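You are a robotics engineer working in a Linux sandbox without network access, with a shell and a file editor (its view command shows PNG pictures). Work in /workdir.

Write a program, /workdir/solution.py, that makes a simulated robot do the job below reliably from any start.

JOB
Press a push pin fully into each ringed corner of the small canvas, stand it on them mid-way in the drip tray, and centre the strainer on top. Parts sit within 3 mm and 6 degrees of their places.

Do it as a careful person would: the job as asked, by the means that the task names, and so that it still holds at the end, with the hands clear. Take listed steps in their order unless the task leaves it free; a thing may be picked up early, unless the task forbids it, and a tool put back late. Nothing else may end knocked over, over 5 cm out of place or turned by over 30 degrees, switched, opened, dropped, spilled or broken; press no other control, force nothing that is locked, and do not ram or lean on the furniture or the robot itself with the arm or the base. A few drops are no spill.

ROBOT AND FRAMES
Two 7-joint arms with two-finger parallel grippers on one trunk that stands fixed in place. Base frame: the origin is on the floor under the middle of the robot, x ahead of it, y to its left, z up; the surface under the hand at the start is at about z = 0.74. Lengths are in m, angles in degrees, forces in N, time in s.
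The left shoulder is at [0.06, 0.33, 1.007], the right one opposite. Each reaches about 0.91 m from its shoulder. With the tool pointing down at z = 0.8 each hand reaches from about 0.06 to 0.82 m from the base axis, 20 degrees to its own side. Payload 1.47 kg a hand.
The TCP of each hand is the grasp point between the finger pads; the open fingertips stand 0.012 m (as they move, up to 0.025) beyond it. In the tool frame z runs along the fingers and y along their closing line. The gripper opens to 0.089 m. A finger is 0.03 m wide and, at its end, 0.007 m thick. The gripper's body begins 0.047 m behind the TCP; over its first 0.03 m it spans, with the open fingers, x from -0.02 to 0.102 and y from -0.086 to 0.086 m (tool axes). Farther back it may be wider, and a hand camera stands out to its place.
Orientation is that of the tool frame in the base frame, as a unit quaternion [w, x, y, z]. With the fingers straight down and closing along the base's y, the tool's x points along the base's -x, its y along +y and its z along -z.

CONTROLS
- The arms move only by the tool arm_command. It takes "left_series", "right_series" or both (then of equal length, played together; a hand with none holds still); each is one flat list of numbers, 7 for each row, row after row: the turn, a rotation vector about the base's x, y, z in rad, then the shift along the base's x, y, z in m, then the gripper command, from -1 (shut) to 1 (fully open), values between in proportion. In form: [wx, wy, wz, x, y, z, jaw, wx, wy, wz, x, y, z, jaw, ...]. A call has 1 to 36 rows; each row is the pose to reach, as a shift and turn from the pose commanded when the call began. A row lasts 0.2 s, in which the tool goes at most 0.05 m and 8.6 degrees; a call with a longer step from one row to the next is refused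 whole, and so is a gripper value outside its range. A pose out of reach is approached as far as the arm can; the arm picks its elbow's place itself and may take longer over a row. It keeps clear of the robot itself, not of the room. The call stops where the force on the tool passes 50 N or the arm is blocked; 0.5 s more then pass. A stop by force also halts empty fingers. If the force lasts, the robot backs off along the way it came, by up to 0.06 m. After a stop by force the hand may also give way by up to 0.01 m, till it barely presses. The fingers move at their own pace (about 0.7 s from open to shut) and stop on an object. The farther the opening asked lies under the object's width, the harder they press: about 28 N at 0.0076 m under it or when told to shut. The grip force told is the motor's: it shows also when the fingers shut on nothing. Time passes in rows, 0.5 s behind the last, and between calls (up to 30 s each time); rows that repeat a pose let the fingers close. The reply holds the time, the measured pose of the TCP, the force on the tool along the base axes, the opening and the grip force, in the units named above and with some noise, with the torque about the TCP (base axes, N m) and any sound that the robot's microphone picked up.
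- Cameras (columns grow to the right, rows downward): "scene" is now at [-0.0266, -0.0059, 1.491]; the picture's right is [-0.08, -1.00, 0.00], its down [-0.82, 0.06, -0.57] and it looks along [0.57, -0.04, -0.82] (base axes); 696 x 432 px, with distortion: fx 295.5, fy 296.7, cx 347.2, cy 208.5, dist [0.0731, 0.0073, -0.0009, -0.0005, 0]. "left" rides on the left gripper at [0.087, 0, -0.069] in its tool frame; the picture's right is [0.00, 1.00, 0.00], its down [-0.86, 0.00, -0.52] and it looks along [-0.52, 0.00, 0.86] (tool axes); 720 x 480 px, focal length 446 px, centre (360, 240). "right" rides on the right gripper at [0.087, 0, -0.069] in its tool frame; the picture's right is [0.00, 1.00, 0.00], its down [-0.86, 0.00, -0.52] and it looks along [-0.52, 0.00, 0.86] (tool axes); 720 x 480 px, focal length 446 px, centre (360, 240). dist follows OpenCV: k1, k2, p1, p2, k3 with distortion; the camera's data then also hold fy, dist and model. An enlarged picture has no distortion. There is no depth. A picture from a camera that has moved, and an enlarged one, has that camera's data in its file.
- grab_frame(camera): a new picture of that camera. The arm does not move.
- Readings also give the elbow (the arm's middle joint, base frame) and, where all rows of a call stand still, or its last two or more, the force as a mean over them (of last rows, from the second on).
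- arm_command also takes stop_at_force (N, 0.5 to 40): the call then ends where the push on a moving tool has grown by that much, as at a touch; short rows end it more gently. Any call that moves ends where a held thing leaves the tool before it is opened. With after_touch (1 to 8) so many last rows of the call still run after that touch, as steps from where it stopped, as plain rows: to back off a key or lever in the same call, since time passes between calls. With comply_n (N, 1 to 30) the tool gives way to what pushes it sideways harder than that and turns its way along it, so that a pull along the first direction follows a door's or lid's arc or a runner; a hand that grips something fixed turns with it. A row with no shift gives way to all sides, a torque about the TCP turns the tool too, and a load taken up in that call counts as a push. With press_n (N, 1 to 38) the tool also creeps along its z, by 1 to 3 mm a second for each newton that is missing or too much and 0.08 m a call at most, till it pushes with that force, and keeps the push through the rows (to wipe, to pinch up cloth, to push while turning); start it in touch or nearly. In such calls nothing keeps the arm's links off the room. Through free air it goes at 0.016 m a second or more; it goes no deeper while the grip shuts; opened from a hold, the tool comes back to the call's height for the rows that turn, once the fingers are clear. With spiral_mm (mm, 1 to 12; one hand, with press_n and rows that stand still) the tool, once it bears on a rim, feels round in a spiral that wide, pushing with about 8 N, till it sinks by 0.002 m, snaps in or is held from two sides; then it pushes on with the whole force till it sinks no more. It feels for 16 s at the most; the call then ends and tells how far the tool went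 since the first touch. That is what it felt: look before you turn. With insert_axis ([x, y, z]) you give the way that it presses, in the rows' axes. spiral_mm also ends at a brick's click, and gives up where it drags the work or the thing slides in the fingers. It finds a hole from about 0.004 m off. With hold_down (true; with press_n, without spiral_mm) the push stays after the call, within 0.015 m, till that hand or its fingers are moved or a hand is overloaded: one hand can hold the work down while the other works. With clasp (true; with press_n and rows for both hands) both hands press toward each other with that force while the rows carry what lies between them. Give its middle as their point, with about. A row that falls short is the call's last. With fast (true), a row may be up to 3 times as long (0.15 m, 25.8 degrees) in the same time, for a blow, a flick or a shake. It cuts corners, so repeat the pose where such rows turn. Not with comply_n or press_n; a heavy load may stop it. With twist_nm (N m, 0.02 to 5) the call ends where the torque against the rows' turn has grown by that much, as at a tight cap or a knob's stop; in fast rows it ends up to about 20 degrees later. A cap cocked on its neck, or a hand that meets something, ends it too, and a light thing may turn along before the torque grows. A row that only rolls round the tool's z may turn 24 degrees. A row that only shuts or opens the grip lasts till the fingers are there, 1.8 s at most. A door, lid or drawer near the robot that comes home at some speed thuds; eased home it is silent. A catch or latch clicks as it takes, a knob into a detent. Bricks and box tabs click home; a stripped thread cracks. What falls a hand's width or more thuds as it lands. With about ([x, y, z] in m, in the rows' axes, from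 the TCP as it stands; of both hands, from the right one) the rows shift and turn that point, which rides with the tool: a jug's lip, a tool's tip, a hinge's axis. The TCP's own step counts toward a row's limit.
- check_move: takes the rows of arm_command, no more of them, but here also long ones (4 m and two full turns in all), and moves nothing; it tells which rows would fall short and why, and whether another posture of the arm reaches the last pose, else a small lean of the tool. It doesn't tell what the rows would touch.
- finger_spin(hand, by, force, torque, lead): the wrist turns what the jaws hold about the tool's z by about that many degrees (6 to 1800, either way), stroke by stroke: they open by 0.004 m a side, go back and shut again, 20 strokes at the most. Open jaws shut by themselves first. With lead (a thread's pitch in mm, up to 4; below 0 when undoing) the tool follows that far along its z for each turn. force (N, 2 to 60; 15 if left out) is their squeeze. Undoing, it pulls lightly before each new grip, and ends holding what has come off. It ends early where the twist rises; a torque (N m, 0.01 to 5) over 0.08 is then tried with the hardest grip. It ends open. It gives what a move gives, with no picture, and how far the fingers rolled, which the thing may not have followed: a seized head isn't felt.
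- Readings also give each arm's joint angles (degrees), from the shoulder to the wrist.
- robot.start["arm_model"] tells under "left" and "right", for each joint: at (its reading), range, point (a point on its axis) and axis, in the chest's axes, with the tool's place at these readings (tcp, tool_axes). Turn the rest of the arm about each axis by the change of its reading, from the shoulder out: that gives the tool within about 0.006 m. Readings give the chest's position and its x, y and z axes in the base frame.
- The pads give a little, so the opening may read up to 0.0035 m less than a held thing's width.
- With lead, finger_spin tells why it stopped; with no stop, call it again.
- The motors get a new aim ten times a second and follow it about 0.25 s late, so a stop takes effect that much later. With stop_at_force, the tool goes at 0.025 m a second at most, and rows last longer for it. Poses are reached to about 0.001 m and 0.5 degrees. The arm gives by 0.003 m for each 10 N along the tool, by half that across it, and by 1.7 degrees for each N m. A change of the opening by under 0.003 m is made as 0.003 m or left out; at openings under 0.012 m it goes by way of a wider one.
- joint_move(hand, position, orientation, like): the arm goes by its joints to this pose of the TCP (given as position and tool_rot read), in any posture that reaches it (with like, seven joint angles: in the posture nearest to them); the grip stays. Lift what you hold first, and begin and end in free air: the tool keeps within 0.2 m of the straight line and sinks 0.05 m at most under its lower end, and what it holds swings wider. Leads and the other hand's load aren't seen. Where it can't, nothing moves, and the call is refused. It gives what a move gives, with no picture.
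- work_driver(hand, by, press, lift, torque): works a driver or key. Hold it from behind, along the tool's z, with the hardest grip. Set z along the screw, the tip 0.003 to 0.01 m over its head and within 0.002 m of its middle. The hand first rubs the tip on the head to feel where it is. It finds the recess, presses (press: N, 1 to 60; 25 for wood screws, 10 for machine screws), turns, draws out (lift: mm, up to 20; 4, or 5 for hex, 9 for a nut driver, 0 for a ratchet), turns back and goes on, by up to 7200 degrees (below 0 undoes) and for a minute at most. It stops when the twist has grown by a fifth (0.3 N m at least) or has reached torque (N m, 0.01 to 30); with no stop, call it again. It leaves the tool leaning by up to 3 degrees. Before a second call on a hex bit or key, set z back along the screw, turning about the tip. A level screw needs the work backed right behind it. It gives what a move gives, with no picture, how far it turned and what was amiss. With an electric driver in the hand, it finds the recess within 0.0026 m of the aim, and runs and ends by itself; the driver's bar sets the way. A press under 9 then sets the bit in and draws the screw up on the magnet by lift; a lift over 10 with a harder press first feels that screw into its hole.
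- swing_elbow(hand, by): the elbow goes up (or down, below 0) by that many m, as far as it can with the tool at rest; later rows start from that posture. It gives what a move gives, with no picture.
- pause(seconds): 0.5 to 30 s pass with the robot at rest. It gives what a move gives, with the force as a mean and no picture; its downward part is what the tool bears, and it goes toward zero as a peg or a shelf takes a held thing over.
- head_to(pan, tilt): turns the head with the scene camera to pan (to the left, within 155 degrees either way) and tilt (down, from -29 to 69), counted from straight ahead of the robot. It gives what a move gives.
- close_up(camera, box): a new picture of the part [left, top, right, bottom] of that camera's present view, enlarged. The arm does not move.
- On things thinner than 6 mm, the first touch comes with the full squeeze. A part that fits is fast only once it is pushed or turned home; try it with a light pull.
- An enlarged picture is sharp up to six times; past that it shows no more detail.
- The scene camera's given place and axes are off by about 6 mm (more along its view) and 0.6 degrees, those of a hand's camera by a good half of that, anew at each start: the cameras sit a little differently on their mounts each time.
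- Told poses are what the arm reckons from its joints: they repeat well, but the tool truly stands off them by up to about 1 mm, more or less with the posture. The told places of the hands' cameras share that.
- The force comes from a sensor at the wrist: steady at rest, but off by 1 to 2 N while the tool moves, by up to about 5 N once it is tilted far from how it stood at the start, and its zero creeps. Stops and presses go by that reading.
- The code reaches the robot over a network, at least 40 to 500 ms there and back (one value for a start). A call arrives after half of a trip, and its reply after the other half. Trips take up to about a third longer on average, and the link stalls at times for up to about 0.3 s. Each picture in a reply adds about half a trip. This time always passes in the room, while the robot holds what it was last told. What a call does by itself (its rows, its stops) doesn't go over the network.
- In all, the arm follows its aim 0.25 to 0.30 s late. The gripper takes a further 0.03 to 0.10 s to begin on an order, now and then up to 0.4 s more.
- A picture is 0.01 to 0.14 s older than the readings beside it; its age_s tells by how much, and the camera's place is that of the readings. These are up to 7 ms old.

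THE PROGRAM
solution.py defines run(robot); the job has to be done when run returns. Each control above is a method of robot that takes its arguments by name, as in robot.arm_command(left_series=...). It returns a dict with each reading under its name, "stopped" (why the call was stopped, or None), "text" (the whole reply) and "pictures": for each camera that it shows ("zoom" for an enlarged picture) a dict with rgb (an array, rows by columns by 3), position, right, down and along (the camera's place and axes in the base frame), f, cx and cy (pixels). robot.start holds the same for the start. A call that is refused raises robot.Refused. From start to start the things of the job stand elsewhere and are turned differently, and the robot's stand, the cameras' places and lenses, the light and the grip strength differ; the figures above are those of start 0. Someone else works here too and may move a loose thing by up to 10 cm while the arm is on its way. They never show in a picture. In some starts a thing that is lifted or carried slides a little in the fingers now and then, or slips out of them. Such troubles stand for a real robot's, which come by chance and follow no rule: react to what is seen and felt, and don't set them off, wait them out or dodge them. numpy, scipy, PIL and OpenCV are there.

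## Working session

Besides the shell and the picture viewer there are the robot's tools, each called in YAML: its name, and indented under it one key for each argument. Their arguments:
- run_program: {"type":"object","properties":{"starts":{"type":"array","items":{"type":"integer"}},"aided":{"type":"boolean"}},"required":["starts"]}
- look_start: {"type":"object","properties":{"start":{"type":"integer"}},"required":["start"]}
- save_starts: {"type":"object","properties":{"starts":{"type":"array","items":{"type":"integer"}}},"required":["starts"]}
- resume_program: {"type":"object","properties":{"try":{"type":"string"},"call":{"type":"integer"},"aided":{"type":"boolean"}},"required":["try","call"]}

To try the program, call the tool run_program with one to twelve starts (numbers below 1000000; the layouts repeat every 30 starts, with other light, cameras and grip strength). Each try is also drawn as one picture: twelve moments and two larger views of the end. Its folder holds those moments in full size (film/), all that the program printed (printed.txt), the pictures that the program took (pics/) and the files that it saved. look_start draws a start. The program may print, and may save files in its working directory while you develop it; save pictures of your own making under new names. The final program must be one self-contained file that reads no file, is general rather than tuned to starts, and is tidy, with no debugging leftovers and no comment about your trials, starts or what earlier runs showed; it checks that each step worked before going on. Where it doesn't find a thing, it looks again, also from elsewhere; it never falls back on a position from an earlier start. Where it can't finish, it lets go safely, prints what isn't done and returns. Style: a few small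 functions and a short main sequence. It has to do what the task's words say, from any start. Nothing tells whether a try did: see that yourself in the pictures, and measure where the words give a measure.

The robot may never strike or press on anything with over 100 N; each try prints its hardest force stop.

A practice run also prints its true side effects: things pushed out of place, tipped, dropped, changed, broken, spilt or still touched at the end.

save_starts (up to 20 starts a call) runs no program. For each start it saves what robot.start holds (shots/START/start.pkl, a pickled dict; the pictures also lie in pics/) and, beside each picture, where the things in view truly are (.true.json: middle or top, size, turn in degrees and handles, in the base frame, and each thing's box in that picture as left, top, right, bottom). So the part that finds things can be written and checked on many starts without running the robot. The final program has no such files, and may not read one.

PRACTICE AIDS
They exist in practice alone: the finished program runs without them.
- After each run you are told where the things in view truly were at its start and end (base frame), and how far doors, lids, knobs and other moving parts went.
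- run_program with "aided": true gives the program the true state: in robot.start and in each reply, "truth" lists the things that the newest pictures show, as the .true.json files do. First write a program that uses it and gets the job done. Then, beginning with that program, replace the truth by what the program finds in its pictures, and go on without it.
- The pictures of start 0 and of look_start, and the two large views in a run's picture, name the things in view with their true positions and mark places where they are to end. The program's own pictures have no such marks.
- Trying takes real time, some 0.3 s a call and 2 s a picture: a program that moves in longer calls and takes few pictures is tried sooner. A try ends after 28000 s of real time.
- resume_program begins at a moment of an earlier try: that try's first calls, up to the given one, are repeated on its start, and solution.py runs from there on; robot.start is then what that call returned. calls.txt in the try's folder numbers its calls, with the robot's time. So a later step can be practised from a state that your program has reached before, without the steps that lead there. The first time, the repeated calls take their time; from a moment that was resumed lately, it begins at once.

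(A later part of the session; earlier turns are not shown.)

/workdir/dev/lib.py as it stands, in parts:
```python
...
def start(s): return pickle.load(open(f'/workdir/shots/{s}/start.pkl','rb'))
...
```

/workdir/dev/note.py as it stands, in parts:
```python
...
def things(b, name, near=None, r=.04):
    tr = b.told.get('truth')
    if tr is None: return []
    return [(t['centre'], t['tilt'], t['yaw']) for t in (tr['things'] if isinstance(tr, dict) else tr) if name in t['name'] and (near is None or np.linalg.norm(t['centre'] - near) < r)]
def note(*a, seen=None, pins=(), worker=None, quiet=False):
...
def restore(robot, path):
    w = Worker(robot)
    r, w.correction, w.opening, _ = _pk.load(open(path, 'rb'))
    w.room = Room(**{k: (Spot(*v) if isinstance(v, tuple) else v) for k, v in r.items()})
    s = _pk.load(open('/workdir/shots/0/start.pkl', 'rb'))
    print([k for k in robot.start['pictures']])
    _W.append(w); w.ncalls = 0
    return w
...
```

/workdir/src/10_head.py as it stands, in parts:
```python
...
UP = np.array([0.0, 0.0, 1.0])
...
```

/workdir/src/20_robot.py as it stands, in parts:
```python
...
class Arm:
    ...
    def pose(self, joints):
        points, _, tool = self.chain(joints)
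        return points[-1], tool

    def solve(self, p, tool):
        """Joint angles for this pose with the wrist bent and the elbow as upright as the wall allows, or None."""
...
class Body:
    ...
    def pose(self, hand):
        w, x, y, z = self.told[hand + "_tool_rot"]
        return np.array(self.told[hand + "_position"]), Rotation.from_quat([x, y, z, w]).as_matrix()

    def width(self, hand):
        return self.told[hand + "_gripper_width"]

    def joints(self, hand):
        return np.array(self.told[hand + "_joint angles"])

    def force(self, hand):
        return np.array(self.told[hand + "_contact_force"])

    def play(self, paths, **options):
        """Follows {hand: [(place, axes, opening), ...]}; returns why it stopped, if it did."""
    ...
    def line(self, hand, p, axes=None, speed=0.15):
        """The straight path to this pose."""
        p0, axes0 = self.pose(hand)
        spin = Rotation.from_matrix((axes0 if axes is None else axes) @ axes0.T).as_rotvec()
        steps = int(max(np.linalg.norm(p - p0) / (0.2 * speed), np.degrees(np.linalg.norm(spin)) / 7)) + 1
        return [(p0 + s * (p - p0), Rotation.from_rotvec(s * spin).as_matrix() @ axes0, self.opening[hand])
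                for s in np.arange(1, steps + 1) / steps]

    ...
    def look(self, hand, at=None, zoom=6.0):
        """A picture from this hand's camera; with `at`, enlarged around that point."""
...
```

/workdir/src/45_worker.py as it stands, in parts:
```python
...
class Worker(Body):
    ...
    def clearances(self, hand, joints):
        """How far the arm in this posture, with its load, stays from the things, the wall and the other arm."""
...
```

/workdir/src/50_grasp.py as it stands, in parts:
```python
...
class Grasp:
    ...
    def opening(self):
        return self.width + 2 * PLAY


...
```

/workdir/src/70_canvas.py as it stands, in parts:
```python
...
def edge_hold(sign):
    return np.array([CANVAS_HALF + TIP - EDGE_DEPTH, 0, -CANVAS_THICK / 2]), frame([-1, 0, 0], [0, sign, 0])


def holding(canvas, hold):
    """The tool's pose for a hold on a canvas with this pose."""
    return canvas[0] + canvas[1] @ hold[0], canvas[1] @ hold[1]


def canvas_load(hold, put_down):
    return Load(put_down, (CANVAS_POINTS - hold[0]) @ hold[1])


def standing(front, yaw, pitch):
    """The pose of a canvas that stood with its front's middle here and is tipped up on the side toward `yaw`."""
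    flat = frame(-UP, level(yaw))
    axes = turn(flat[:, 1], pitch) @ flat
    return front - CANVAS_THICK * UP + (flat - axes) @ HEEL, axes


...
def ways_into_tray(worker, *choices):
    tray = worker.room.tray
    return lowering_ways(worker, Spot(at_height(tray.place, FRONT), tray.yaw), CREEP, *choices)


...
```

```bash
cd /workdir && cat src/70_canvas.py src/75_centre.py src/80_strainer.py src/90_main.py; cat dev/note.py
```

```text
# ---------------------------------------------------------------- turning the canvas over
# The canvas's own frame lies in the middle of its back, with z along the pins and x from the bar
# that the first hand lifts it by toward the edge that the second hand takes.

BAR, BAR_DEPTH, EDGE_DEPTH, CREEP = CANVAS_HALF - OPENING_HALF, 0.011, 0.019, 0.006
CANVAS_POINTS = np.vstack([grid((-CANVAS_HALF, CANVAS_HALF), (-CANVAS_HALF, CANVAS_HALF), (-CANVAS_THICK, 0), step=0.038),
                           RING_OFFSET * CORNERS + PIN_LENGTH * UP])
HEEL = np.array([-RING_OFFSET - PIN_PARTS[2][2], 0, PIN_LENGTH])


def bar_hold(sign):
    return np.array([BAR / 2 - CANVAS_HALF, 0, TIP - BAR_DEPTH]), frame(-UP, [0, sign, 0])


def edge_hold(sign):
    return np.array([CANVAS_HALF + TIP - EDGE_DEPTH, 0, -CANVAS_THICK / 2]), frame([-1, 0, 0], [0, sign, 0])


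def holding(canvas, hold):
    """The tool's pose for a hold on a canvas with this pose."""
    return canvas[0] + canvas[1] @ hold[0], canvas[1] @ hold[1]


def canvas_load(hold, put_down):
    return Load(put_down, (CANVAS_POINTS - hold[0]) @ hold[1])


def standing(front, yaw, pitch):
    """The pose of a canvas that stood with its front's middle here and is tipped up on the side toward `yaw`."""
    flat = frame(-UP, level(yaw))
    axes = turn(flat[:, 1], pitch) @ flat
    return front - CANVAS_THICK * UP + (flat - axes) @ HEEL, axes


def lowering(front, yaw, pitch, sign):
    """The path on which the lower finger lets the raised edge of the canvas down."""
    axes = holding(standing(front, yaw, pitch), edge_hold(sign))[1]
    below = np.sign(edge_hold(sign)[1][2, 1])
    path = []
    for done in np.linspace(0, 1, 20)[1:]:
        lowered = done * (pitch + 0.7)
        depth = EDGE_DEPTH - 0.005 * done
        opening = (CANVAS_THICK + 0.006 + depth * np.sin(np.radians(lowered))) / np.cos(np.radians(lowered))
        origin, tilted = standing(front, yaw, pitch - lowered)
        pad = [0, below * opening / 2, tip_at(opening) - depth]
        path.append((origin + CANVAS_HALF * tilted[:, 0] - axes @ pad, axes, opening))
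    return path


def can_lower(worker, hand, front, yaw, pitch, sign):
    path = lowering(front, yaw, pitch, sign)
    place, axes, opening = path[-1]
    points = place + hand_points(opening) @ axes.T
    return (worker.room.gap(points).min() > 0.004 and (points[:, 2] - worker.room.floor(points)).min() > 0.002
            and all(worker.reaches(hand, *back_off((place, axes), back)) for back in (0, 0.075))
            and worker.is_free(hand, path[0][0] + 0.05 * UP, axes))


def lowering_ways(worker, spot, creep, hands=HANDS[::-1], signs=(1, -1)):
    """Yields (hand, front, yaw, pitch, sign) for the ways to stand the canvas on this spot, the flattest first.

    On its way down the canvas creeps away from the hand, so it starts that much nearer.
    """
    for pitch in range(37, 58, 2):
        for hand in hands:
            for yaw in spot.yaw + np.arange(4) * 90:
                ways = [(hand, spot.place + creep * level(yaw), yaw, pitch, sign) for sign in signs]
                yield from (way for way in ways if can_lower(worker, *way))


def ways_into_tray(worker, *choices):
    tray = worker.room.tray
    return lowering_ways(worker, Spot(at_height(tray.place, FRONT), tray.yaw), CREEP, *choices)


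def canvas_meeting(worker, holds, giver, over):
    """The canvas's pose for passing from hand to hand, or None."""
    for place, meeting in meetings(giver, over, (0.88, 0.92, 0.97)):
        canvas = place, meeting @ frame([-1, 0, -1], [1, 0, -1])
        if worker.room.gap(place + CANVAS_POINTS @ canvas[1].T).min() > 0.02 and all(
                worker.is_free(hand, *back_off(holding(canvas, hold), back))
                for hand, hold in holds.items() for back in (0, APPROACH)):
            return canvas
    return None


def plan_turning(worker):
    """The giver, the bar it lifts by (as a turn of the canvas's frame), the taker's sign, both holds and the meeting."""
    canvas = worker.room.canvas
    with worker.room.without("canvas"):
        for taker, *_, sign in ways_into_tray(worker):
            giver = other(taker)
            lifts = [(spin, side) for spin in range(0, 360, 90) for side in (1, -1)
                     if worker.can_work(giver, *holding((canvas.place, turn(UP, canvas.yaw + spin)), bar_hold(side)))]
            for spin, side in sorted(lifts, key=lambda lift: abs(wrap(canvas.yaw + lift[0] + 90 * SIDE[giver]))):
                meeting = canvas_meeting(worker, {giver: bar_hold(side), taker: edge_hold(sign)}, giver, canvas.place)
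                if meeting:
                    return giver, spin, side, sign, meeting
    raise Trouble("the hands find no way to turn the canvas over")


def lift_canvas(worker, hand, spin, hold):
    """Takes the canvas up by one of its bars."""
    room = worker.room
    worker.grip(hand, 0.042)
    pose = holding((room.canvas.place, turn(UP, room.canvas.yaw + spin)), hold)
    worker.travel(hand, *back_off(pose, 0.12))
    seen = CANVAS.find([worker.look(hand)], room.canvas.place, 0.01)
    if not seen:
        raise Trouble("the canvas is no longer where it was")
    note("canvas", room.canvas, seen)
    room.canvas = same_way_round(seen, room.canvas)
    pose = holding((room.canvas.place, turn(UP, room.canvas.yaw + spin)), hold)
    worker.go(hand, *back_off(pose, 0.04))
    if worker.feel(hand, pose[0]):
        worker.shift(hand, 0.003 * UP)
    worker.grip(hand, 0.0)
    check_grip(worker, hand, BAR, "canvas")
    room.canvas, worker.load[hand] = None, canvas_load(hold, partial(put_back, worker, hand, pose, 0.042))
    worker.shift(hand, 0.01 * UP, speed=0.03)
    worker.shift(hand, 0.07 * UP)


def hand_over_canvas(worker, giver, hold, sign, meeting):
    """Passes the canvas to the other hand, which takes the opposite edge between its pads."""
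    taker = other(giver)
    worker.travel(giver, *holding(meeting, hold))
    worker.grip(taker, 0.05)
    pose = holding(meeting, edge_hold(sign))
    worker.travel(taker, *back_off(pose))
    check_grip(worker, giver, BAR, "canvas")
    peek(worker, taker, giver)
    worker.go(taker, *back_off(pose, 0.03))
    if worker.feel(taker, pose[0], 3.0) > 0.003:
        raise Trouble("the other hand missed the canvas's edge")
    take_edge(worker, taker, sign)
    worker.let_go(giver, 0.045)
    worker.go(giver, *back_off(worker.pose(giver), 0.08))


def take_edge(worker, hand, sign):
    worker.grip(hand, 0.0)
    check_grip(worker, hand, CANVAS_THICK, "canvas")
    worker.load[hand] = canvas_load(edge_hold(sign), partial(stand_canvas, worker, hand, sign))


def turn_canvas_over(worker):
    """Leaves the canvas, front up, in one hand; returns that hand and the sign of its hold."""
    giver, spin, side, sign, meeting = plan_turning(worker)
    note("plan", giver, spin, meeting[0], meeting[1].round(2).tolist())
    lift_canvas(worker, giver, spin, bar_hold(side))
    hand_over_canvas(worker, giver, bar_hold(side), sign, meeting)
    return other(giver), sign


def scoop_canvas(worker):
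    """The same for a canvas that stands on its pins: it is tipped up by an edge and taken."""
    room = worker.room
    front = room.front = worker.locate(CANVAS_FRONT, room.front.place, nearer_hand(room.front.place))
    feet = room.floor(ring_places(front)).min()
    spot = Spot(at_height(front.place, feet + PIN_LENGTH + CANVAS_THICK), front.yaw)
    worker.park_both()
    with room.without("front"):
        way = next((way for way in lowering_ways(worker, spot, 0) if any(ways_into_tray(worker, way[:1], way[-1:]))), None)
    if not way:
        raise Trouble("the fingers can't get under the canvas")
    hand, sign, path = way[0], way[-1], lowering(*way[1:])[::-1]
    note("scoop", way)
    worker.grip(hand, path[0][2])
    worker.travel(hand, *back_off(path[0], 0.075))
    worker.go(hand, *back_off(path[0], 0.04))
    if worker.feel(hand, path[0][0], 3.0) > 0.003 or worker.play({hand: path}):
        raise Trouble("the fingers missed the canvas's edge")
    worker.go(hand, *holding(standing(*way[1:4]), edge_hold(sign)), speed=0.03)
    take_edge(worker, hand, sign)
    room.front = None
    worker.shift(hand, 0.05 * UP, speed=0.06)
    return hand, sign


def stand_canvas(worker, hand, sign):
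    """Sets the far pins down in the tray and lets the near edge down after them."""
    room = worker.room
    worker.take_over(hand)
    way = next(ways_into_tray(worker, [hand], [sign]), None)
    if not way:
        raise Trouble("the hand finds no way to stand the canvas in the tray")
    note("lower", way)
    place, axes = holding(standing(*way[1:4]), edge_hold(sign))
    worker.travel(hand, place + 0.05 * UP, axes)
    check_grip(worker, hand, CANVAS_THICK, "canvas")
    peek(worker, hand)
    worker.go(hand, place + 0.025 * UP, axes, speed=0.06)
    worker.feel(hand, place - 0.004 * UP, 2.5, speed=0.012)
    note("touch", 1e3 * (worker.pose(hand)[0] - place), worker.force(hand), things(worker, "white canvas"))
    worker.play({hand: lowering(*way[1:])})
    worker.load[hand] = Load()
    worker.go(hand, *back_off(worker.pose(hand), 0.075), speed=0.05)
    room.front = Spot(at_height(room.tray.place, FRONT), room.tray.yaw)
    worker.park(hand)


# ---------------------------------------------------------------- centring the canvas

GYRATION = 2 * RING_OFFSET ** 2


def is_in_tray(room):
    return np.abs(room.tray.local(ring_places(room.front))).max(0)[:2].max() < TRAY_HALF - TRAY_WALL


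def measure_standing(worker):
    """Finds the standing canvas and the tray in one picture; returns that."""
    room = worker.room
    hand = nearer_hand(room.front.place)
    worker.take_over(hand)
    for first in (0, 30, -30):
        view = worker.view_from_above(hand, room.front.place, 0.3, first=first)
        front, tray = CANVAS_FRONT.find([view], room.front.place, 0.03), TRAY.find([view], room.tray.place, 0.02)
        if front and tray:
            room.front, room.tray = same_way_round(front, tray), tray
            note("standing", front, tray, things(worker, "white canvas"), things(worker, "tray"))
            if is_in_tray(room):
                return view
    raise Trouble("the canvas doesn't stand in the tray")


def pushing_pose(worker, point, way):
    """A hand, and its pose, in which the shut fingers touch this point of the canvas's top edge, pushing this way."""
    outline = np.vstack([pad_outline() + [0, side * FINGER_THICK, 0] for side in (-1, 1)])
    outline = (outline[:, None] - np.outer(np.linspace(0, 0.008, 9), UP)).reshape(-1, 3)
    for lean in (0, 15, 30):
        for hand in sorted(HANDS, key=lambda hand: hand != nearer_hand(point)):
            for off in sorted(wrap(heading(way) - bearing(hand, point) + np.arange(4) * 90), key=abs):
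                axes = pointing(bearing(hand, point) + off, lean)
                tips = outline @ axes.T
                tips = tips[tips[:, 2] < tips[:, 2].min() + 0.0085]
                foremost = tips[tips @ way > (tips @ way).max() - 0.001].mean(0)
                contact = at_height(foremost + way * ((tips - foremost) @ way).max(), tips[:, 2].max())
                if worker.can_work(hand, point - contact - 0.03 * way, axes) and worker.reaches(hand, point - contact, axes):
                    return hand, point - contact, axes
    raise Trouble("the canvas's side is out of reach")


def nudge(worker, way, distance, twist, further):
    """Pushes the canvas this far, off its middle so that it also turns by about `twist`."""
    front, across = worker.room.front, np.cross(UP, way)
    aside = np.clip(-np.radians(twist) * GYRATION / distance, -0.055, 0.055)
    skew = np.radians(wrap(front.yaw - heading(way), 90))
    point = front.place - (CANVAS_HALF / np.cos(skew) + aside * np.tan(skew)) * way + aside * across
    hand, place, axes = pushing_pose(worker, point, way)
    start = place - 0.01 * way
    worker.take_over(hand)
    worker.travel(hand, *back_off((start, axes)))
    worker.grip(hand, 0.0)
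    worker.go(hand, start + 0.015 * UP, axes)
    if worker.feel(hand, start) == 0:
        worker.feel(hand, place + (distance * (1 + aside ** 2 / GYRATION) + further) * way, 6.0, speed=0.012)
        worker.shift(hand, -0.006 * way, speed=0.03)
    worker.go(hand, *back_off((start, axes)))
    worker.grip(hand, FULL_OPENING)


def centre_canvas(worker, tolerance):
    """Nudges the standing canvas till it is square in the middle of the tray; returns the view that shows it."""
    room, further = worker.room, np.zeros(4)
    view = measure_standing(worker)
    for _ in range(12):
        before, ways = room.front, level(room.tray.yaw + np.arange(4) * 90)
        distances, twist = ways @ (room.tray.place - before.place), room.tray.yaw - before.yaw
        if np.linalg.norm(distances[:2]) < tolerance and abs(twist) < 3:
            return view
        k, twist = distances.argmax(), twist * (abs(twist) > 1.5)
        distance = max(distances[k], min(abs(np.radians(twist)) * GYRATION / 0.11, 0.008))
        note("nudge", k, 1e3 * distances[:2], twist, 1e3 * further)
        nudge(worker, ways[k], distance, twist, further[k])
        view = measure_standing(worker)
        further[k] += np.clip(distance - (room.front.place - before.place) @ ways[k], -0.002, 0.002)
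    raise Trouble("the canvas doesn't come to the middle of the tray")


def stand_canvas_in_tray(worker):
    """Brings the canvas onto its pins in the middle of the tray, however it lies."""
    room = worker.room
    survey(worker)
    worker.park_both()
    if room.canvas:
        stand_canvas(worker, *turn_canvas_over(worker))
    elif not is_in_tray(room) or abs(wrap(room.front.yaw - room.tray.yaw, 90)) > 20:
        stand_canvas(worker, *scoop_canvas(worker))
    centre_canvas(worker, 0.0013)


# ---------------------------------------------------------------- the strainer

def knob_pose(worker, hand, rim, lean):
    """A pose in which the hand, leaning so much, holds the knob of a strainer with its rim here; or None."""
    for off in (0, 25, -25, 50, -50, 80, -80):
        axes = pointing(bearing(hand, rim) + off, lean)
        pad = axes @ [-0.007 * lean / 30, 0, TIP - 0.0065]
        place = at_height(rim - pad, rim[2] + 0.001 - (pad_outline() @ axes[2]).min())
        if worker.can_work(hand, place, axes):
            return place, axes
    return None


def plan_carrying(worker, goal):
    """A hand and a lean with which the strainer can be both taken and put down, and the pose for the latter."""
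    rim = worker.room.strainer.place
    for lean in (0, 10, 20, 30, 38):
        for hand in sorted(HANDS, key=lambda hand: hand != nearer_hand(rim)):
            with worker.room.without("strainer"):
                pose = knob_pose(worker, hand, goal, lean)
            if pose and knob_pose(worker, hand, rim, lean):
                return hand, lean, pose
    raise Trouble("the strainer is out of reach")


def lift_strainer(worker, hand, lean):
    """Takes the strainer up by its knob."""
    room = worker.room
    worker.take_over(hand)
    worker.grip(hand, 0.034)
    worker.travel(hand, *back_off(knob_pose(worker, hand, room.strainer.place, lean), 0.07))
    seen, share = snap(worker.look(hand, room.strainer.place, 2), lightness, room.strainer, STRAINER_ON_TOP.edges)
    note("strainer", room.strainer, seen, share, things(worker, "strainer"))
    pose = share > 0.35 and knob_pose(worker, hand, seen.place, lean)
    if not pose:
        raise Trouble("the strainer is no longer where it was")
    worker.go(hand, *back_off(pose, 0.022))
    worker.settle(hand, *back_off(pose, 0.022))
    if worker.feel(hand, pose[0], 3.0) > 0.002:
        raise Trouble("the fingers met something on their way to the strainer")
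    worker.settle(hand, *pose)
    worker.grip(hand, 0.0)
    check_grip(worker, hand, KNOB, "strainer")
    body = np.vstack([circle_edges(STRAINER_RADIUS)[0][::6] - depth * UP for depth in (0, STRAINER_RIM)])
    room.strainer = None
    worker.load[hand] = Load(partial(put_back, worker, hand, pose, 2 * KNOB), (seen.place + body - pose[0]) @ pose[1])
    worker.shift(hand, 0.008 * UP, speed=0.03)
    worker.go(hand, at_height(pose[0], pose[0][2] - seen.place[2] + FRONT + STRAINER_RIM + 0.035))


def set_strainer_down(worker, hand, place, axes):
    worker.travel(hand, place + 0.035 * UP, axes)
    check_grip(worker, hand, KNOB, "strainer")
    peek(worker, hand)
    worker.go(hand, place + 0.012 * UP, axes, speed=0.05)
    worker.settle(hand, place + 0.012 * UP, axes)
    worker.feel(hand, place - 0.002 * UP, 2.5, speed=0.01)
    note("strainer touch", 1e3 * (worker.pose(hand)[0] - place), worker.force(hand))
    worker.let_go(hand, 2 * KNOB)
    worker.go(hand, *back_off((place, axes), 0.07), speed=0.08)


def put_strainer_on_top(worker):
    """Puts the strainer on the canvas, and again until it is seen to stand in the middle."""
    room, drift = worker.room, np.zeros(3)
    for placed in range(5):
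        on_top = STRAINER_ON_TOP.find([centre_canvas(worker, 0.002)], room.front.place, CANVAS_HALF)
        goal = at_height((room.front.place + room.tray.place) / 2, FRONT + STRAINER_RIM)
        note("strainer on top", on_top, things(worker, "strainer"))
        if on_top and all(np.linalg.norm((on_top.place - spot.place)[:2]) < 0.0018 for spot in (room.front, room.tray)):
            return
        if placed and not on_top:
            raise Trouble("the strainer doesn't stand on the canvas")
        if placed and np.linalg.norm(on_top.place - goal) < 0.004:
            drift = np.clip(drift + 0.6 * (on_top.place - goal), -0.002, 0.002)
        room.strainer = on_top or room.strainer
        worker.park_both()
        hand, lean, pose = plan_carrying(worker, goal - drift)
        lift_strainer(worker, hand, lean)
        set_strainer_down(worker, hand, *pose)
        room.strainer = Spot(goal)
    raise Trouble("the strainer doesn't come to the middle of the canvas")


# ---------------------------------------------------------------- the job

def get_ready(worker):
    """Finds the things and matches the cameras with the hands."""
    survey(worker)
    for hand in HANDS:
        calibrate(worker, hand)


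def stack_up(worker):
    stand_canvas_in_tray(worker)
    checkpoint(worker, 'centred')
    put_strainer_on_top(worker)


def persist(worker, step, tries):
    """Does a step, beginning again with free hands after each mishap; tells whether it got done."""
    for _ in range(tries):
        try:
            step(worker)
            return True
        except (Trouble, worker.robot.Refused) as trouble:
            print(f"Mishap: {trouble}.")
        with suppress(Trouble, worker.robot.Refused):
            free_hands(worker)
    return False


def run(robot):
    worker = Worker(robot)
    if not (persist(worker, get_ready, 3) and checkpoint(worker, 'ready') and persist(worker, press_in_pins, 14)):
        print(f"Not done: {4 - len(worker.room.filled)} of the pins, the canvas and the strainer.")
    elif not (checkpoint(worker, 'pins') and persist(worker, stack_up, 10)):
        print("Not done: the canvas with the strainer on top doesn't stand in the middle of the tray.")
    persist(worker, Worker.park_both, 2)
    note("END")


import pickle as _pk
np.set_printoptions(precision=4, suppress=True, linewidth=200, legacy='1.25')
import time as _time
_T0 = _time.time(); _T = [0]; MAXT = 10
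_TR = []; _N = [0]; _LOG = open('log.txt', 'w'); _W = []
def things(b, name, near=None, r=.04):
    tr = b.told.get('truth')
    if tr is None: return []
    return [(t['centre'], t['tilt'], t['yaw']) for t in (tr['things'] if isinstance(tr, dict) else tr) if name in t['name'] and (near is None or np.linalg.norm(t['centre'] - near) < r)]
def note(*a, seen=None, pins=(), worker=None, quiet=False):
    out = []
    for x in a:
        if isinstance(x, Pin): out.append(f"Pin({(x.root*1e3).round(1)},{x.axis.round(2)})")
        elif isinstance(x, Spot): out.append(f"Spot({(x.place[:2]*1e3).round(1)},{x.yaw:.1f})")
        else: out.append(str(x))
    if pins and worker and things(worker, 'pin', pins[0].middle):
        t = min(things(worker, 'pin', pins[0].middle), key=lambda t: np.linalg.norm(t[0] - pins[0].middle))
        out.append(f"err {(1e3*(pins[0].at(-.0055)-t[0])).round(1)} dtilt {angle(pins[0].axis,-UP)-t[1]:.1f}")
    if seen:
        _N[0] += 1; ims = []
        for s in seen:
            v = s.view; im = np.ascontiguousarray(np.clip(v.rgb*1.3, 0, 255).astype(np.uint8))
            for q in s.outline: cv2.circle(im, tuple(int(x) for x in q), 2, (255, 0, 0), -1)
            for p in pins:
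                for r in p.rims(): cv2.polylines(im, [cv2.convexHull(v.pixel(r).astype(np.int32))], True, (255, 255, 0), 1)
            ims.append(im)
        cv2.imwrite(f'note{_N[0]:02d}.jpg', np.hstack(ims)[..., ::-1]); out.append(f'#{_N[0]}')
    print(f"[{_W[0].ncalls} {_W[0].told['time_s']:.0f}s r{_time.time()-_T0:.0f}]", *out, file=_LOG, flush=True)
_call = Body.call
def _counted(self, control, **k):
    if not _W: _W.append(self); self.ncalls = 0
    try: r = _call(self, control, **k)
    except self.robot.Refused as e:
        note('REFUSED', control, str(e)[:150], k.get('hand'), self.joints(k.get('hand','left')).round(), np.round(k.get('like',0))); self.ncalls += 1; raise
    self.ncalls += 1
    for l in r['text'].split('\n'):
        if l.startswith('heard') and 'snap' not in l: note(l)
    if r.get('stopped') and 'as much as was asked' not in r['stopped']: note('STOP', r['stopped'][:150])
    return r
Body.call = _counted
_ti = Trouble.__init__
def _tinit(self, *a):
    _ti(self, *a)
    if _W: note('TROUBLE', *a)
    _T[0] += 1
    if _T[0] > MAXT: raise SystemExit('too many troubles')
Trouble.__init__ = _tinit

def checkpoint(w, name):
    note('checkpoint', name)
    r = {k: ((v.place, v.yaw) if isinstance(v, Spot) else v) for k, v in vars(w.room).items()}
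    _pk.dump((r, w.correction, w.opening, None), open(name + '.pkl', 'wb')); return True
def restore(robot, path):
    w = Worker(robot)
    r, w.correction, w.opening, _ = _pk.load(open(path, 'rb'))
    w.room = Room(**{k: (Spot(*v) if isinstance(v, tuple) else v) for k, v in r.items()})
    s = _pk.load(open('/workdir/shots/0/start.pkl', 'rb'))
    print([k for k in robot.start['pictures']])
    _W.append(w); w.ncalls = 0
    return w
def peek(w, *hands):
    for h in hands: w.look(h)
    note('peek', hands, {h: (round(1e3*w.width(h),1), w.force(h).tolist()) for h in HANDS}, things(w, 'white canvas'))
```

```bash
cd /workdir && ls runs | tail -20; ls runs/023_start8 | head -30; sed -n 436,452p runs/023_start8/calls.txt | cut -c1-420; grep -n "plan\|peek\|lower\|heard\|TROUBLE" runs/023_start8/log.txt | cut -c1-300 | head -20
```

```text
021_start2
021_start3
021_start4
021_start5
021_start6
021_start7
021_start8
022_start7
023_start10
023_start12
023_start13
023_start14
023_start15
023_start16
023_start18
023_start2
023_start20
023_start22
023_start6
023_start8
calls.txt
film
film.png
log.txt
pics
pins.pkl
printed.txt
ready.pkl
solution.py
436 590.4 s arm_command
437 592.7 s joint_move
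438 594.9 s joint_move
439 595.1 s grab_frame
440 595.3 s grab_frame
441 596.2 s arm_command
442 598.1 s arm_command
443 599.6 s arm_command
444 600.8 s arm_command
445 602.1 s arm_command
446 605.0 s joint_move
447 606.4 s joint_move
448 607.5 s arm_command
449 608.8 s arm_command
450 612.0 s joint_move
451 613.9 s arm_command
452 614.0 s grab_frame
36:[426 572s r730] plan left 180 [ 0.3693 -0.0793  0.88  ] [[-0.24, 0.94, -0.24], [-0.71, 0.0, 0.71], [0.66, 0.34, 0.66]]
38:[440 595s r765] peek ('right', 'left') {'left': (26.0, [-0.2, 0.2, -1.4]), 'right': (49.9, [0.4, 0.5, -1.0])} [([0.372, -0.086, 0.874], 48, -109.0)]
39:[446 605s r782] lower ('right', array([0.603 , 0.0472, 0.781 ]), 269.2744465115922, 39, -1)
40:[447 606s r785] heard: thud
42:[447 606s r785] TROUBLE the right arm was held up on its way (stopped (right hand): the held thing left the tool; the commanded pose is now the measured one)
44:[461 631s r812] plan left 270 [ 0.4613 -0.1037  0.88  ] [[0.0, 1.0, -0.0], [-0.71, 0.0, 0.71], [0.71, 0.0, 0.71]]
45:[464 636s r815] TROUBLE the canvas is no longer where it was
47:[478 663s r836] plan left 270 [ 0.4613 -0.1033  0.88  ] [[0.0, 1.0, -0.0], [-0.71, 0.0, 0.71], [0.71, 0.0, 0.71]]
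48:[481 668s r839] TROUBLE the canvas is no longer where it was
50:[495 694s r859] plan left 270 [ 0.4613 -0.1035  0.88  ] [[0.0, 1.0, -0.0], [-0.71, 0.0, 0.71], [0.71, 0.0, 0.71]]
51:[498 699s r862] TROUBLE the canvas is no longer where it was
53:[512 724s r881] plan left 270 [ 0.4615 -0.1032  0.88  ] [[0.0, 1.0, -0.0], [-0.71, 0.0, 0.71], [0.71, 0.0, 0.71]]
54:[515 727s r884] TROUBLE the canvas is no longer where it was
56:[529 755s r909] plan left 270 [ 0.4614 -0.1031  0.88  ] [[0.0, 1.0, -0.0], [-0.71, 0.0, 0.71], [0.71, 0.0, 0.71]]
57:[532 759s r913] TROUBLE the canvas is no longer where it was
59:[546 786s r940] plan left 270 [ 0.4613 -0.1036  0.88  ] [[0.0, 1.0, -0.0], [-0.71, 0.0, 0.71], [0.71, 0.0, 0.71]]
60:[549 791s r944] TROUBLE the canvas is no longer where it was
62:[563 818s r972] plan left 270 [ 0.461  -0.1033  0.88  ] [[0.0, 1.0, -0.0], [-0.71, 0.0, 0.71], [0.71, 0.0, 0.71]]
63:[566 822s r975] TROUBLE the canvas is no longer where it was
65:[580 848s r997] plan left 270 [ 0.4612 -0.1034  0.88  ] [[0.0, 1.0, -0.0], [-0.71, 0.0, 0.71], [0.71, 0.0, 0.71]]
```

```bash
cd /workdir && ls runs/023_start8/pics | tail -60 | tr '\n' ' '; cat dev/mont.py; cat dev/f4.py; cat dev/mk.sh
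```

```text
553_right.json 553_right.png 555_right.json 555_right.png 559_left.json 559_left.png 561_left.json 561_left.png 566_left.json 566_left.png 571_right.json 571_right.png 573_right.json 573_right.png 577_left.json 577_left.png 579_left.json 579_left.png 583_left.json 583_left.png 589_right.json 589_right.png 591_right.json 591_right.png 595_left.json 595_left.png 597_left.json 597_left.png 601_left.json 601_left.png 606_right.json 606_right.png 608_right.json 608_right.png 613_left.json 613_left.png 615_left.json 615_left.png 619_left.json 619_left.png 624_right.json 624_right.png 626_right.json 626_right.png 630_left.json 630_left.png 632_left.json 632_left.png 637_left.json 637_left.png 642_right.json 642_right.png 644_right.json 644_right.png 648_left.json 648_left.png 650_left.json 650_left.png 654_left.json 654_left.png import sys,cv2,numpy as np
# mont.py out cols scale files...
out,cols,sc=sys.argv[1],int(sys.argv[2]),float(sys.argv[3])
ims=[]
for f in sys.argv[4:]:
    i=cv2.imread(f); c=np.zeros((480,720,3),np.uint8); k=min(1,720/i.shape[1],480/i.shape[0]); i=cv2.resize(i,None,fx=k,fy=k,interpolation=cv2.INTER_AREA); c[:i.shape[0],:i.shape[1]]=i
    c=cv2.resize(c,None,fx=sc,fy=sc,interpolation=cv2.INTER_AREA)
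    cv2.putText(c,f.split('/')[-1][:-4],(3,14),0,.45,(0,0,255),1); ims.append(c)
while len(ims)%cols: ims.append(ims[0]*0)
cv2.imwrite(out,np.vstack([np.hstack(ims[i:i+cols]) for i in range(0,len(ims),cols)]))
def run(robot):
    w = restore(robot, '/workdir/runs/021_start7/ready.pkl')
    s = _pk.load(open('/workdir/shots/7/start.pkl', 'rb'))
    robot.start['pictures'] = {**s['pictures'], **robot.start['pictures']}
    hand = 'right'; w.opening[hand] = 0.0; w.opening['left'] = 0.03
    held = Pin(np.array([0, 0, .035]), UP)
    for off in ([.004, 0, 0], [0, .003, 0], [-.002, 0, 0], [0, -.0015, 0], [0, 0, 0]):
        ring = find_ring_below(w, hand, 0, held)
        held = measure_held(w, hand, held)
        place, axes = upright_pose(w, hand, ring + off, held)
        w.go(hand, place + (NEEDLE + 0.003) * UP, axes, speed=0.05)
        w.settle(hand, place + (NEEDLE + 0.003) * UP, axes)
        rest = w.force(hand)[2]; tr = []
        for k in range(12):
            h = w.pose(hand)[0][2]
            press(w, hand, place, axes, h - 0.00001, 100) if False else w.play({hand: [(at_height(place, h - 0.001), axes, 0.0)] * 2})
            tr.append((round(1e3 * (w.pose(hand)[0][2] - place[2]), 1), round(w.force(hand)[2] - rest, 1)))
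            if tr[-1][1] > 10: break
        note(off, tr, w.force(hand), things(w, 'white canvas'))
        relieve(w, hand, place, axes, rest)
        w.go(hand, place + (HOVER + 0.035) * UP, axes)
cd /workdir; cat src/*.py dev/note.py $1 > solution.py; python3 -m pyflakes solution.py 2>/dev/null || python3 -c "import ast;ast.parse(open('solution.py').read())"
```

```bash
cd /workdir && ls runs/023_start8/pics | grep png | sed -n '55,80p' | tr '\n' ' '; P=runs/023_start8/pics; python3 dev/mont.py /tmp/m.png 3 0.75 $P/486_right.png $P/487_left.png $P/512_left.png $(ls $P/*_right.png | awk -F/ '$NF>"488"' | head -2) $(ls $P/*_left.png | awk -F/ '$NF>"488"' | head -1)
```

```text
466_right.png 469_left.png 471_left.png 475_left.png 486_right.png 487_left.png 499_right.png 502_right.png 506_left.png 508_left.png 512_left.png 517_right.png 519_right.png 524_left.png 526_left.png 530_left.png 535_right.png 537_right.png 542_left.png 544_left.png 548_left.png 553_right.png 555_right.png 559_left.png 561_left.png 566_left.png 
```

View /tmp/m.png

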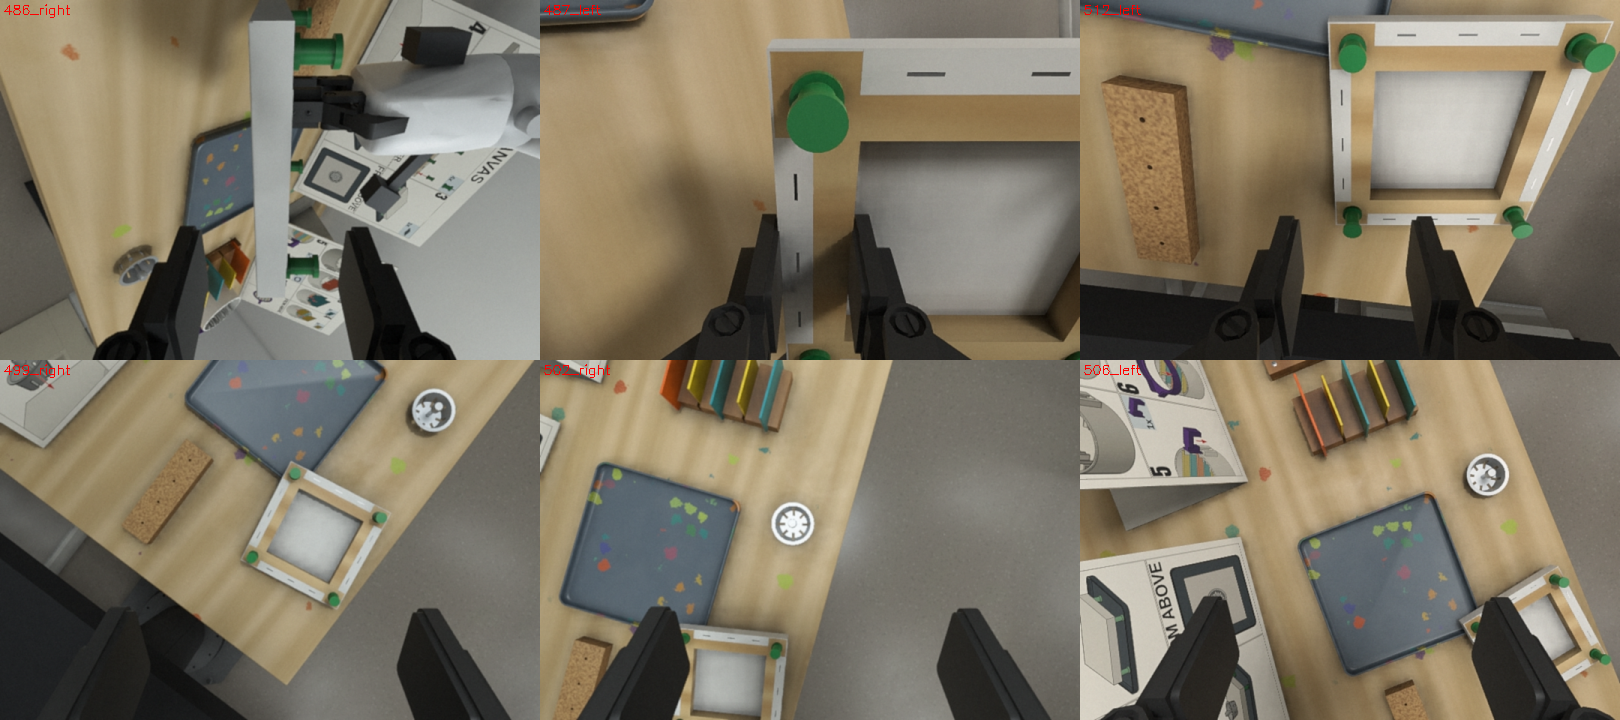

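```bash
cd /workdir && grep -l "held thing left" runs/*/log.txt | while read f; do echo $f; grep -B2 -m2 "held thing left" $f | cut -c1-170; done; grep -n "plan\|peek\|lower\|heard\|TROUBLE" runs/023_start10/log.txt | cut -c1-250 | head -8; tail -5 runs/021_start8/log.txt | cut -c1-200; cat runs/023_start8/printed.txt | head
```

```text
runs/023_start10/log.txt
[428 652s r771] lower ('right', array([0.5985, 0.0506, 0.781 ]), 180.25084613187806, 39, 1)
[429 654s r773] heard: thud, thud, thud
[429 654s r773] STOP stopped (right hand): the held thing left the tool; the commanded pose is now the measured one
[429 654s r773] TROUBLE the right arm was held up on its way (stopped (right hand): the held thing left the tool; the commanded pose is now the measured one)
runs/023_start16/log.txt
[417 640s r777] plan left 270 [ 0.4367 -0.0259  0.88  ] [[0.24, 0.94, -0.24], [-0.66, 0.34, 0.66], [0.71, 0.0, 0.71]]
[420 644s r782] canvas Spot([436.7 -25.9],16.4) Spot([435.2 -25.5],16.3)
[425 653s r790] STOP stopped in row 4 (left hand): the held thing left the tool; the commanded pose is now the measured one
runs/023_start8/log.txt
[446 605s r782] lower ('right', array([0.603 , 0.0472, 0.781 ]), 269.2744465115922, 39, -1)
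[447 606s r785] heard: thud
[447 606s r785] STOP stopped (right hand): the held thing left the tool; the commanded pose is now the measured one
[447 606s r785] TROUBLE the right arm was held up on its way (stopped (right hand): the held thing left the tool; the commanded pose is now the measured one)
23:[299 436s r493] TROUBLE the left hand finds no free way
33:[409 622s r731] plan left 270 [ 0.389  -0.0868  0.88  ] [[0.0, 1.0, -0.0], [-0.71, 0.0, 0.71], [0.71, 0.0, 0.71]]
35:[422 642s r758] peek ('right', 'left') {'left': (26.0, [0.1, -0.4, -1.1]), 'right': (50.0, [-0.2, 0.4, -0.3])} [([0.388, -0.093, 0.873], 45, 90.0)]
36:[428 652s r771] lower ('right', array([0.5985, 0.0506, 0.781 ]), 180.25084613187806, 39, 1)
37:[429 654s r773] heard: thud, thud, thud
39:[429 654s r773] TROUBLE the right arm was held up on its way (stopped (right hand): the held thing left the tool; the commanded pose is now the measured one)
41:[443 678s r795] plan left 270 [ 0.4541 -0.1566  0.88  ] [[0.0, 1.0, -0.0], [-0.71, 0.0, 0.71], [0.71, 0.0, 0.71]]
42:[446 682s r799] TROUBLE the canvas is no longer where it was
[13 22s r20] STOP stopped (left hand): the arm was blocked; the commanded pose is now the measured one
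[14 24s r22] STOP stopped in row 2 (left hand): the arm was blocked; the commanded pose is now the measured one
[14 24s r22] TROUBLE the left hand did not get to its place (stopped in row 2 (left hand): the arm was blocked; the commanded pose is now the measured one)
Mishap: the right arm was held up on its way (stopped (right hand): the held thing left the tool; the commanded pose is now the measured one).
Mishap: the canvas is no longer where it was.
Mishap: the canvas is no longer where it was.
Mishap: the canvas is no longer where it was.
Mishap: the canvas is no longer where it was.
Mishap: the canvas is no longer where it was.
Mishap: the canvas is no longer where it was.
Mishap: the canvas is no longer where it was.
Mishap: the canvas is no longer where it was.
Mishap: the canvas is no longer where it was.
```

```bash
cd /workdir && cat dev/ov2.py | head -20; python3 dev/ov2.py | head -40
```

```text
import pickle,json,numpy as np,cv2
ab={'cork block':'cork','drip tray':'tray','large push pin':'pin','pouring strainer':'str','small white canvas':'cv','canvas leaflet':'leaf'}
for s in range(0,30):
    th={}
    for c in ['scene','left','right']:
        for t in json.load(open(f'shots/{s}/pics/000_{c}.true.json'))['things']:
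            th[(t['name'],tuple(t['centre']))]=t
    print(s,' '.join(f"{ab[t['name']]}({t['centre'][0]:.2f},{t['centre'][1]:.2f}|{t['yaw']:.0f}"+(f"|T{t['tilt']}" if t['tilt'] not in(0,92) or ('pin' in t['name'] and t['tilt']==0) else '')+")" for k,t in sorted(th.items()) if t['name'] in ab))
0 cork(0.55,0.15|-45) tray(0.68,-0.04|-45) pin(0.51,0.11|-121) pin(0.61,-0.10|-146) pin(0.64,0.18|140) pin(0.69,0.06|120) str(0.66,-0.30|119) cv(0.42,0.02|-154)
1 leaf(0.52,0.46|-2) cork(0.39,0.20|0) tray(0.60,0.15|0) pin(0.50,0.03|148) pin(0.52,0.01|30) pin(0.56,0.11|-173) pin(0.59,0.17|134) str(0.70,0.00|-7) cv(0.37,0.04|-179)
2 leaf(0.64,0.34|-11) cork(0.48,0.10|0) tray(0.70,0.05|0) pin(0.58,0.12|-31) pin(0.59,0.07|163) pin(0.63,0.01|116) pin(0.69,-0.04|98) str(0.78,-0.12|-131) cv(0.48,-0.09|-15)
3 leaf(0.56,0.37|-5) cork(0.39,0.15|0) tray(0.60,0.10|0) pin(0.38,0.21|56) pin(0.46,0.20|-29) pin(0.56,0.06|-89) pin(0.57,-0.09|123) str(0.64,-0.06|-102) cv(0.38,-0.01|90)
4 leaf(0.81,0.23|-49) cork(0.55,0.15|-45) tray(0.68,-0.04|-45) pin(0.48,0.07|14) pin(0.58,0.24|63) pin(0.65,0.02|61) pin(0.65,-0.13|4) str(0.54,-0.13|174) cv(0.41,0.01|142)
5 leaf(0.57,0.36|-5) cork(0.43,0.15|0) tray(0.66,0.10|0) pin(0.52,-0.11|178) pin(0.57,-0.14|-47) pin(0.58,0.13|-166) pin(0.63,0.13|-176) str(0.71,-0.07|9) cv(0.41,0.00|-105)
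6 leaf(0.83,0.14|-58) cork(0.55,0.08|-45) tray(0.68,-0.11|-45) pin(0.47,0.11|97) pin(0.59,-0.13|-49) pin(0.63,-0.06|-76) pin(0.65,0.08|-152) str(0.57,-0.27|-107) cv(0.43,-0.04|-123)
7 leaf(0.60,0.41|5) cork(0.48,0.15|0) tray(0.70,0.10|0) pin(0.56,0.03|-43) pin(0.66,0.14|108) pin(0.67,-0.14|100) pin(0.67,0.07|109) str(0.64,-0.07|-174) cv(0.48,-0.03|2)
8 leaf(0.55,0.35|-7) cork(0.39,0.10|0) tray(0.60,0.05|0) pin(0.45,-0.01|98|T180) pin(0.48,0.14|-161) pin(0.57,-0.17|-17) pin(0.59,0.03|-44) str(0.69,-0.13|60) cv(0.36,-0.08|-94)
9 leaf(0.62,0.36|-3) cork(0.48,0.15|0) tray(0.70,0.10|0) pin(0.62,-0.04|16) pin(0.62,0.13|25) pin(0.67,0.04|-127) pin(0.69,0.15|90) str(0.74,-0.06|166) cv(0.50,-0.02|3)
10 leaf(0.55,0.32|1) cork(0.39,0.10|0) tray(0.60,0.05|0) pin(0.47,0.04|-70) pin(0.55,0.08|83) pin(0.56,-0.07|122) pin(0.65,-0.07|-117) str(0.69,-0.15|-138) cv(0.39,-0.09|108)
11 leaf(0.49,0.38|2) cork(0.34,0.15|0) tray(0.56,0.10|0) pin(0.30,0.25|-102) pin(0.42,-0.13|-115) pin(0.43,0.04|179) pin(0.46,-0.04|176) str(0.66,-0.07|155) cv(0.31,0.02|96)
12 leaf(0.55,0.31|1) cork(0.43,0.10|0) tray(0.66,0.05|0) pin(0.33,0.18|-136) pin(0.52,0.06|-105) pin(0.59,0.13|-87) pin(0.65,0.10|145) str(0.65,-0.14|50) cv(0.41,-0.02|-1)
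13 leaf(0.52,0.32|-2) cork(0.39,0.10|0) tray(0.60,0.05|0) pin(0.41,-0.15|106) pin(0.45,0.17|126) pin(0.48,0.15|-146) pin(0.53,0.12|-178) str(0.65,-0.14|-173) cv(0.40,-0.05|-2)
14 leaf(0.82,0.16|-42) cork(0.55,0.08|-45) tray(0.68,-0.11|-45) pin(0.44,0.10|-120) pin(0.51,0.18|-86) pin(0.55,0.03|-171) pin(0.61,0.15|68) str(0.54,-0.21|71) cv(0.41,-0.06|29)
15 leaf(0.81,0.22|-53) cork(0.55,0.15|-45) tray(0.68,-0.04|-45) pin(0.50,-0.18|166) pin(0.52,0.23|-92) pin(0.65,0.04|-159) pin(0.71,0.05|100) str(0.64,-0.27|52) cv(0.44,0.06|141)
16 leaf(0.55,0.41|-5) cork(0.43,0.15|0) tray(0.66,0.10|0) pin(0.36,0.22|28) pin(0.52,0.19|-18) pin(0.60,0.05|-45) pin(0.64,0.02|-180) str(0.60,-0.08|24) cv(0.43,-0.03|-165)
17 leaf(0.58,0.38|-2) cork(0.43,0.15|0) tray(0.66,0.10|0) pin(0.46,0.20|46) pin(0.51,0.11|-12|T180) pin(0.57,0.12|-90|T59) pin(0.67,0.02|169) str(0.65,-0.08|110) cv(0.44,0.00|1)
18 leaf(0.50,0.35|1) cork(0.39,0.10|0) tray(0.60,0.05|0) pin(0.48,0.16|-50) pin(0.48,-0.09|-87) pin(0.53,0.13|94) pin(0.59,-0.03|-70) str(0.62,-0.15|-8) cv(0.37,-0.05|137)
19 leaf(0.64,0.40|1) cork(0.48,0.15|0) pin(0.45,0.25|129) pin(0.57,0.10|87) pin(0.60,-0.10|34) pin(0.61,0.02|-79|T4) str(0.71,-0.06|-119) cv(0.48,-0.04|11)
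20 cork(0.55,0.08|-45) tray(0.68,-0.11|-45) pin(0.50,-0.09|160) pin(0.54,-0.15|-167) pin(0.58,0.22|156) pin(0.60,0.16|-176) str(0.55,-0.21|151) cv(0.43,-0.03|136)
21 leaf(0.84,0.18|-50) cork(0.55,0.15|-45) tray(0.68,-0.04|-45) pin(0.52,0.25|10) pin(0.62,0.17|26) pin(0.63,0.03|-138) pin(0.64,-0.07|-79) str(0.51,-0.12|175) cv(0.42,0.03|-109)
22 leaf(0.57,0.38|9) cork(0.39,0.15|0) tray(0.60,0.10|0) pin(0.30,0.21|-52) pin(0.36,0.09|-175) pin(0.51,-0.03|-129) pin(0.59,-0.09|-178) str(0.65,-0.07|-116) cv(0.38,-0.02|75)
23 leaf(0.63,0.32|1) cork(0.48,0.10|0) tray(0.70,0.05|0) pin(0.41,0.17|-4) pin(0.43,0.17|-61) pin(0.50,-0.17|49) pin(0.62,-0.08|-65) str(0.84,-0.12|140) cv(0.47,-0.05|-8)
24 leaf(0.81,0.17|-37) cork(0.55,0.08|-45) tray(0.68,-0.11|-45) pin(0.58,0.14|-82) pin(0.65,-0.02|154) pin(0.69,-0.06|172) pin(0.71,0.06|-147) str(0.48,-0.17|-4) cv(0.41,-0.04|-49)
25 leaf(0.51,0.37|11) cork(0.39,0.15|0) tray(0.60,0.10|0) pin(0.29,0.06|53) pin(0.53,0.06|50) pin(0.54,-0.07|-30) pin(0.55,0.17|-171) str(0.57,-0.12|-24) cv(0.39,-0.02|-96)
26 leaf(0.57,0.39|-3) cork(0.39,0.15|0) tray(0.60,0.10|0) pin(0.37,0.09|-92) pin(0.48,0.16|90) pin(0.52,-0.09|61) pin(0.56,0.08|105) str(0.67,-0.09|-30) cv(0.36,-0.02|87)
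27 cork(0.55,0.08|-45) tray(0.68,-0.11|-45) pin(0.37,0.05|-54) pin(0.62,0.01|153) pin(0.64,-0.06|151) pin(0.66,-0.10|166) str(0.57,-0.26|176) cv(0.47,-0.01|-139)
28 leaf(0.66,0.39|-5) cork(0.48,0.15|0) tray(0.70,0.10|0) pin(0.45,0.25|-160) pin(0.46,0.20|-112) pin(0.59,0.04|-156) pin(0.62,0.08|19) str(0.65,-0.08|113) cv(0.46,-0.01|-93)
29 cork(0.62,0.08|-45) pin(0.58,0.02|-98) pin(0.73,-0.11|50) pin(0.74,0.11|126) pin(0.76,-0.01|61) str(0.66,-0.28|-30) cv(0.48,-0.04|22)
```

```bash
cd /workdir && cat > dev/f5.py <<'EOF'
def run(robot):
    w = restore(robot, '/workdir/runs/023_start8/pins.pkl')
    s = _pk.load(open('/workdir/shots/8/start.pkl', 'rb'))
    robot.start['pictures'] = {**s['pictures'], **robot.start['pictures']}
    hand, sign = 'right', -1
    w.opening[hand] = 0.0; w.opening['left'] = 0.045
    w.room.canvas = None
    w.load[hand] = canvas_load(edge_hold(sign), None)
    way = next(ways_into_tray(w, [hand], [sign]), None)
    place, axes = holding(standing(*way[1:4]), edge_hold(sign))
    begin, end = w.joints(hand), w.arms[hand].solve(place + 0.05 * UP, axes)
    note(begin, end.round(1), w.pose(hand), place, w.width(hand), w.told['right_finger_force'])
    for k, j in enumerate(np.linspace(begin, end, 11)):
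        p, a = w.arms[hand].pose(j)
        note(k, p, a[:, 2], w.clearances(hand, j).round(3))
    for k, j in enumerate(np.linspace(begin, end, 11)[1:]):
        p, a = w.arms[hand].pose(j)
        st = w.play({hand: w.line(hand, p, a, speed=0.08)})
        w.look(hand)
        p, a = w.pose(hand)
        t = things(w, 'white canvas')
        note(k, st, w.width(hand), w.force(hand), w.told['right_torque'], [((np.array(c) - p) @ a * 1e3).round(1) for c, _, _ in t], w.joints(hand))
        if st: break
EOF
sh dev/mk.sh dev/f5.py
```

```text
(no output)
```

resume_program:
  try: "023_start8"
  call: 446
  aided: true

```text
start 8: the program ran to its end; ended at 607 s after 2 calls; force stops 0; side effects: none; picture: runs/024_start8/film.png
truly, at the start (base frame, m): small white canvas middle [0.363, -0.077, 0.748], turned -94.0 degrees; pouring strainer middle [0.695, -0.128, 0.757], turned 60.0 degrees; large push pin middle [0.449, -0.013, 0.754], turned 98.0 degrees; large push pin middle [0.476, 0.143, 0.747], turned -161.0 degrees; large push pin middle [0.571, -0.174, 0.747], turned -17.0 degrees; large push pin middle [0.586, 0.033, 0.751], turned -44.0 degrees; canvas leaflet middle [0.547, 0.35, 0.873], turned -7.0 degrees; drip tray middle [0.605, 0.052, 0.747], turned 0.0 degrees; cork block middle [0.385, 0.097, 0.75], turned 0.0 degrees; long divider middle [0.855, 0.071, 0.775], turned 0.0 degrees; short divider middle [0.855, 0.039, 0.775], turned 0.0 degrees; medium divider middle [0.855, 0.007, 0.775], turned 0.0 degrees; slotted block middle [0.855, 0.007, 0.751], turned 0.0 degrees; short divider middle [0.855, -0.025, 0.775], turned 0.0 degrees; medium divider middle [0.855, -0.057, 0.775], turned 0.0 degrees
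truly, at the end (base frame, m): small white canvas middle [0.426, -0.117, 0.748], turned -84.0 degrees; pouring strainer middle [0.695, -0.128, 0.757], turned 60.0 degrees; large push pin middle [0.48, -0.048, 0.762], turned 45.0 degrees; large push pin middle [0.357, -0.062, 0.762], turned -100.0 degrees; large push pin middle [0.371, -0.185, 0.763], turned -109.0 degrees; cork block middle [0.385, 0.097, 0.75], turned 0.0 degrees; canvas leaflet middle [0.547, 0.35, 0.873], turned -7.0 degrees; drip tray middle [0.603, 0.055, 0.747], turned -1.0 degrees
[]
```

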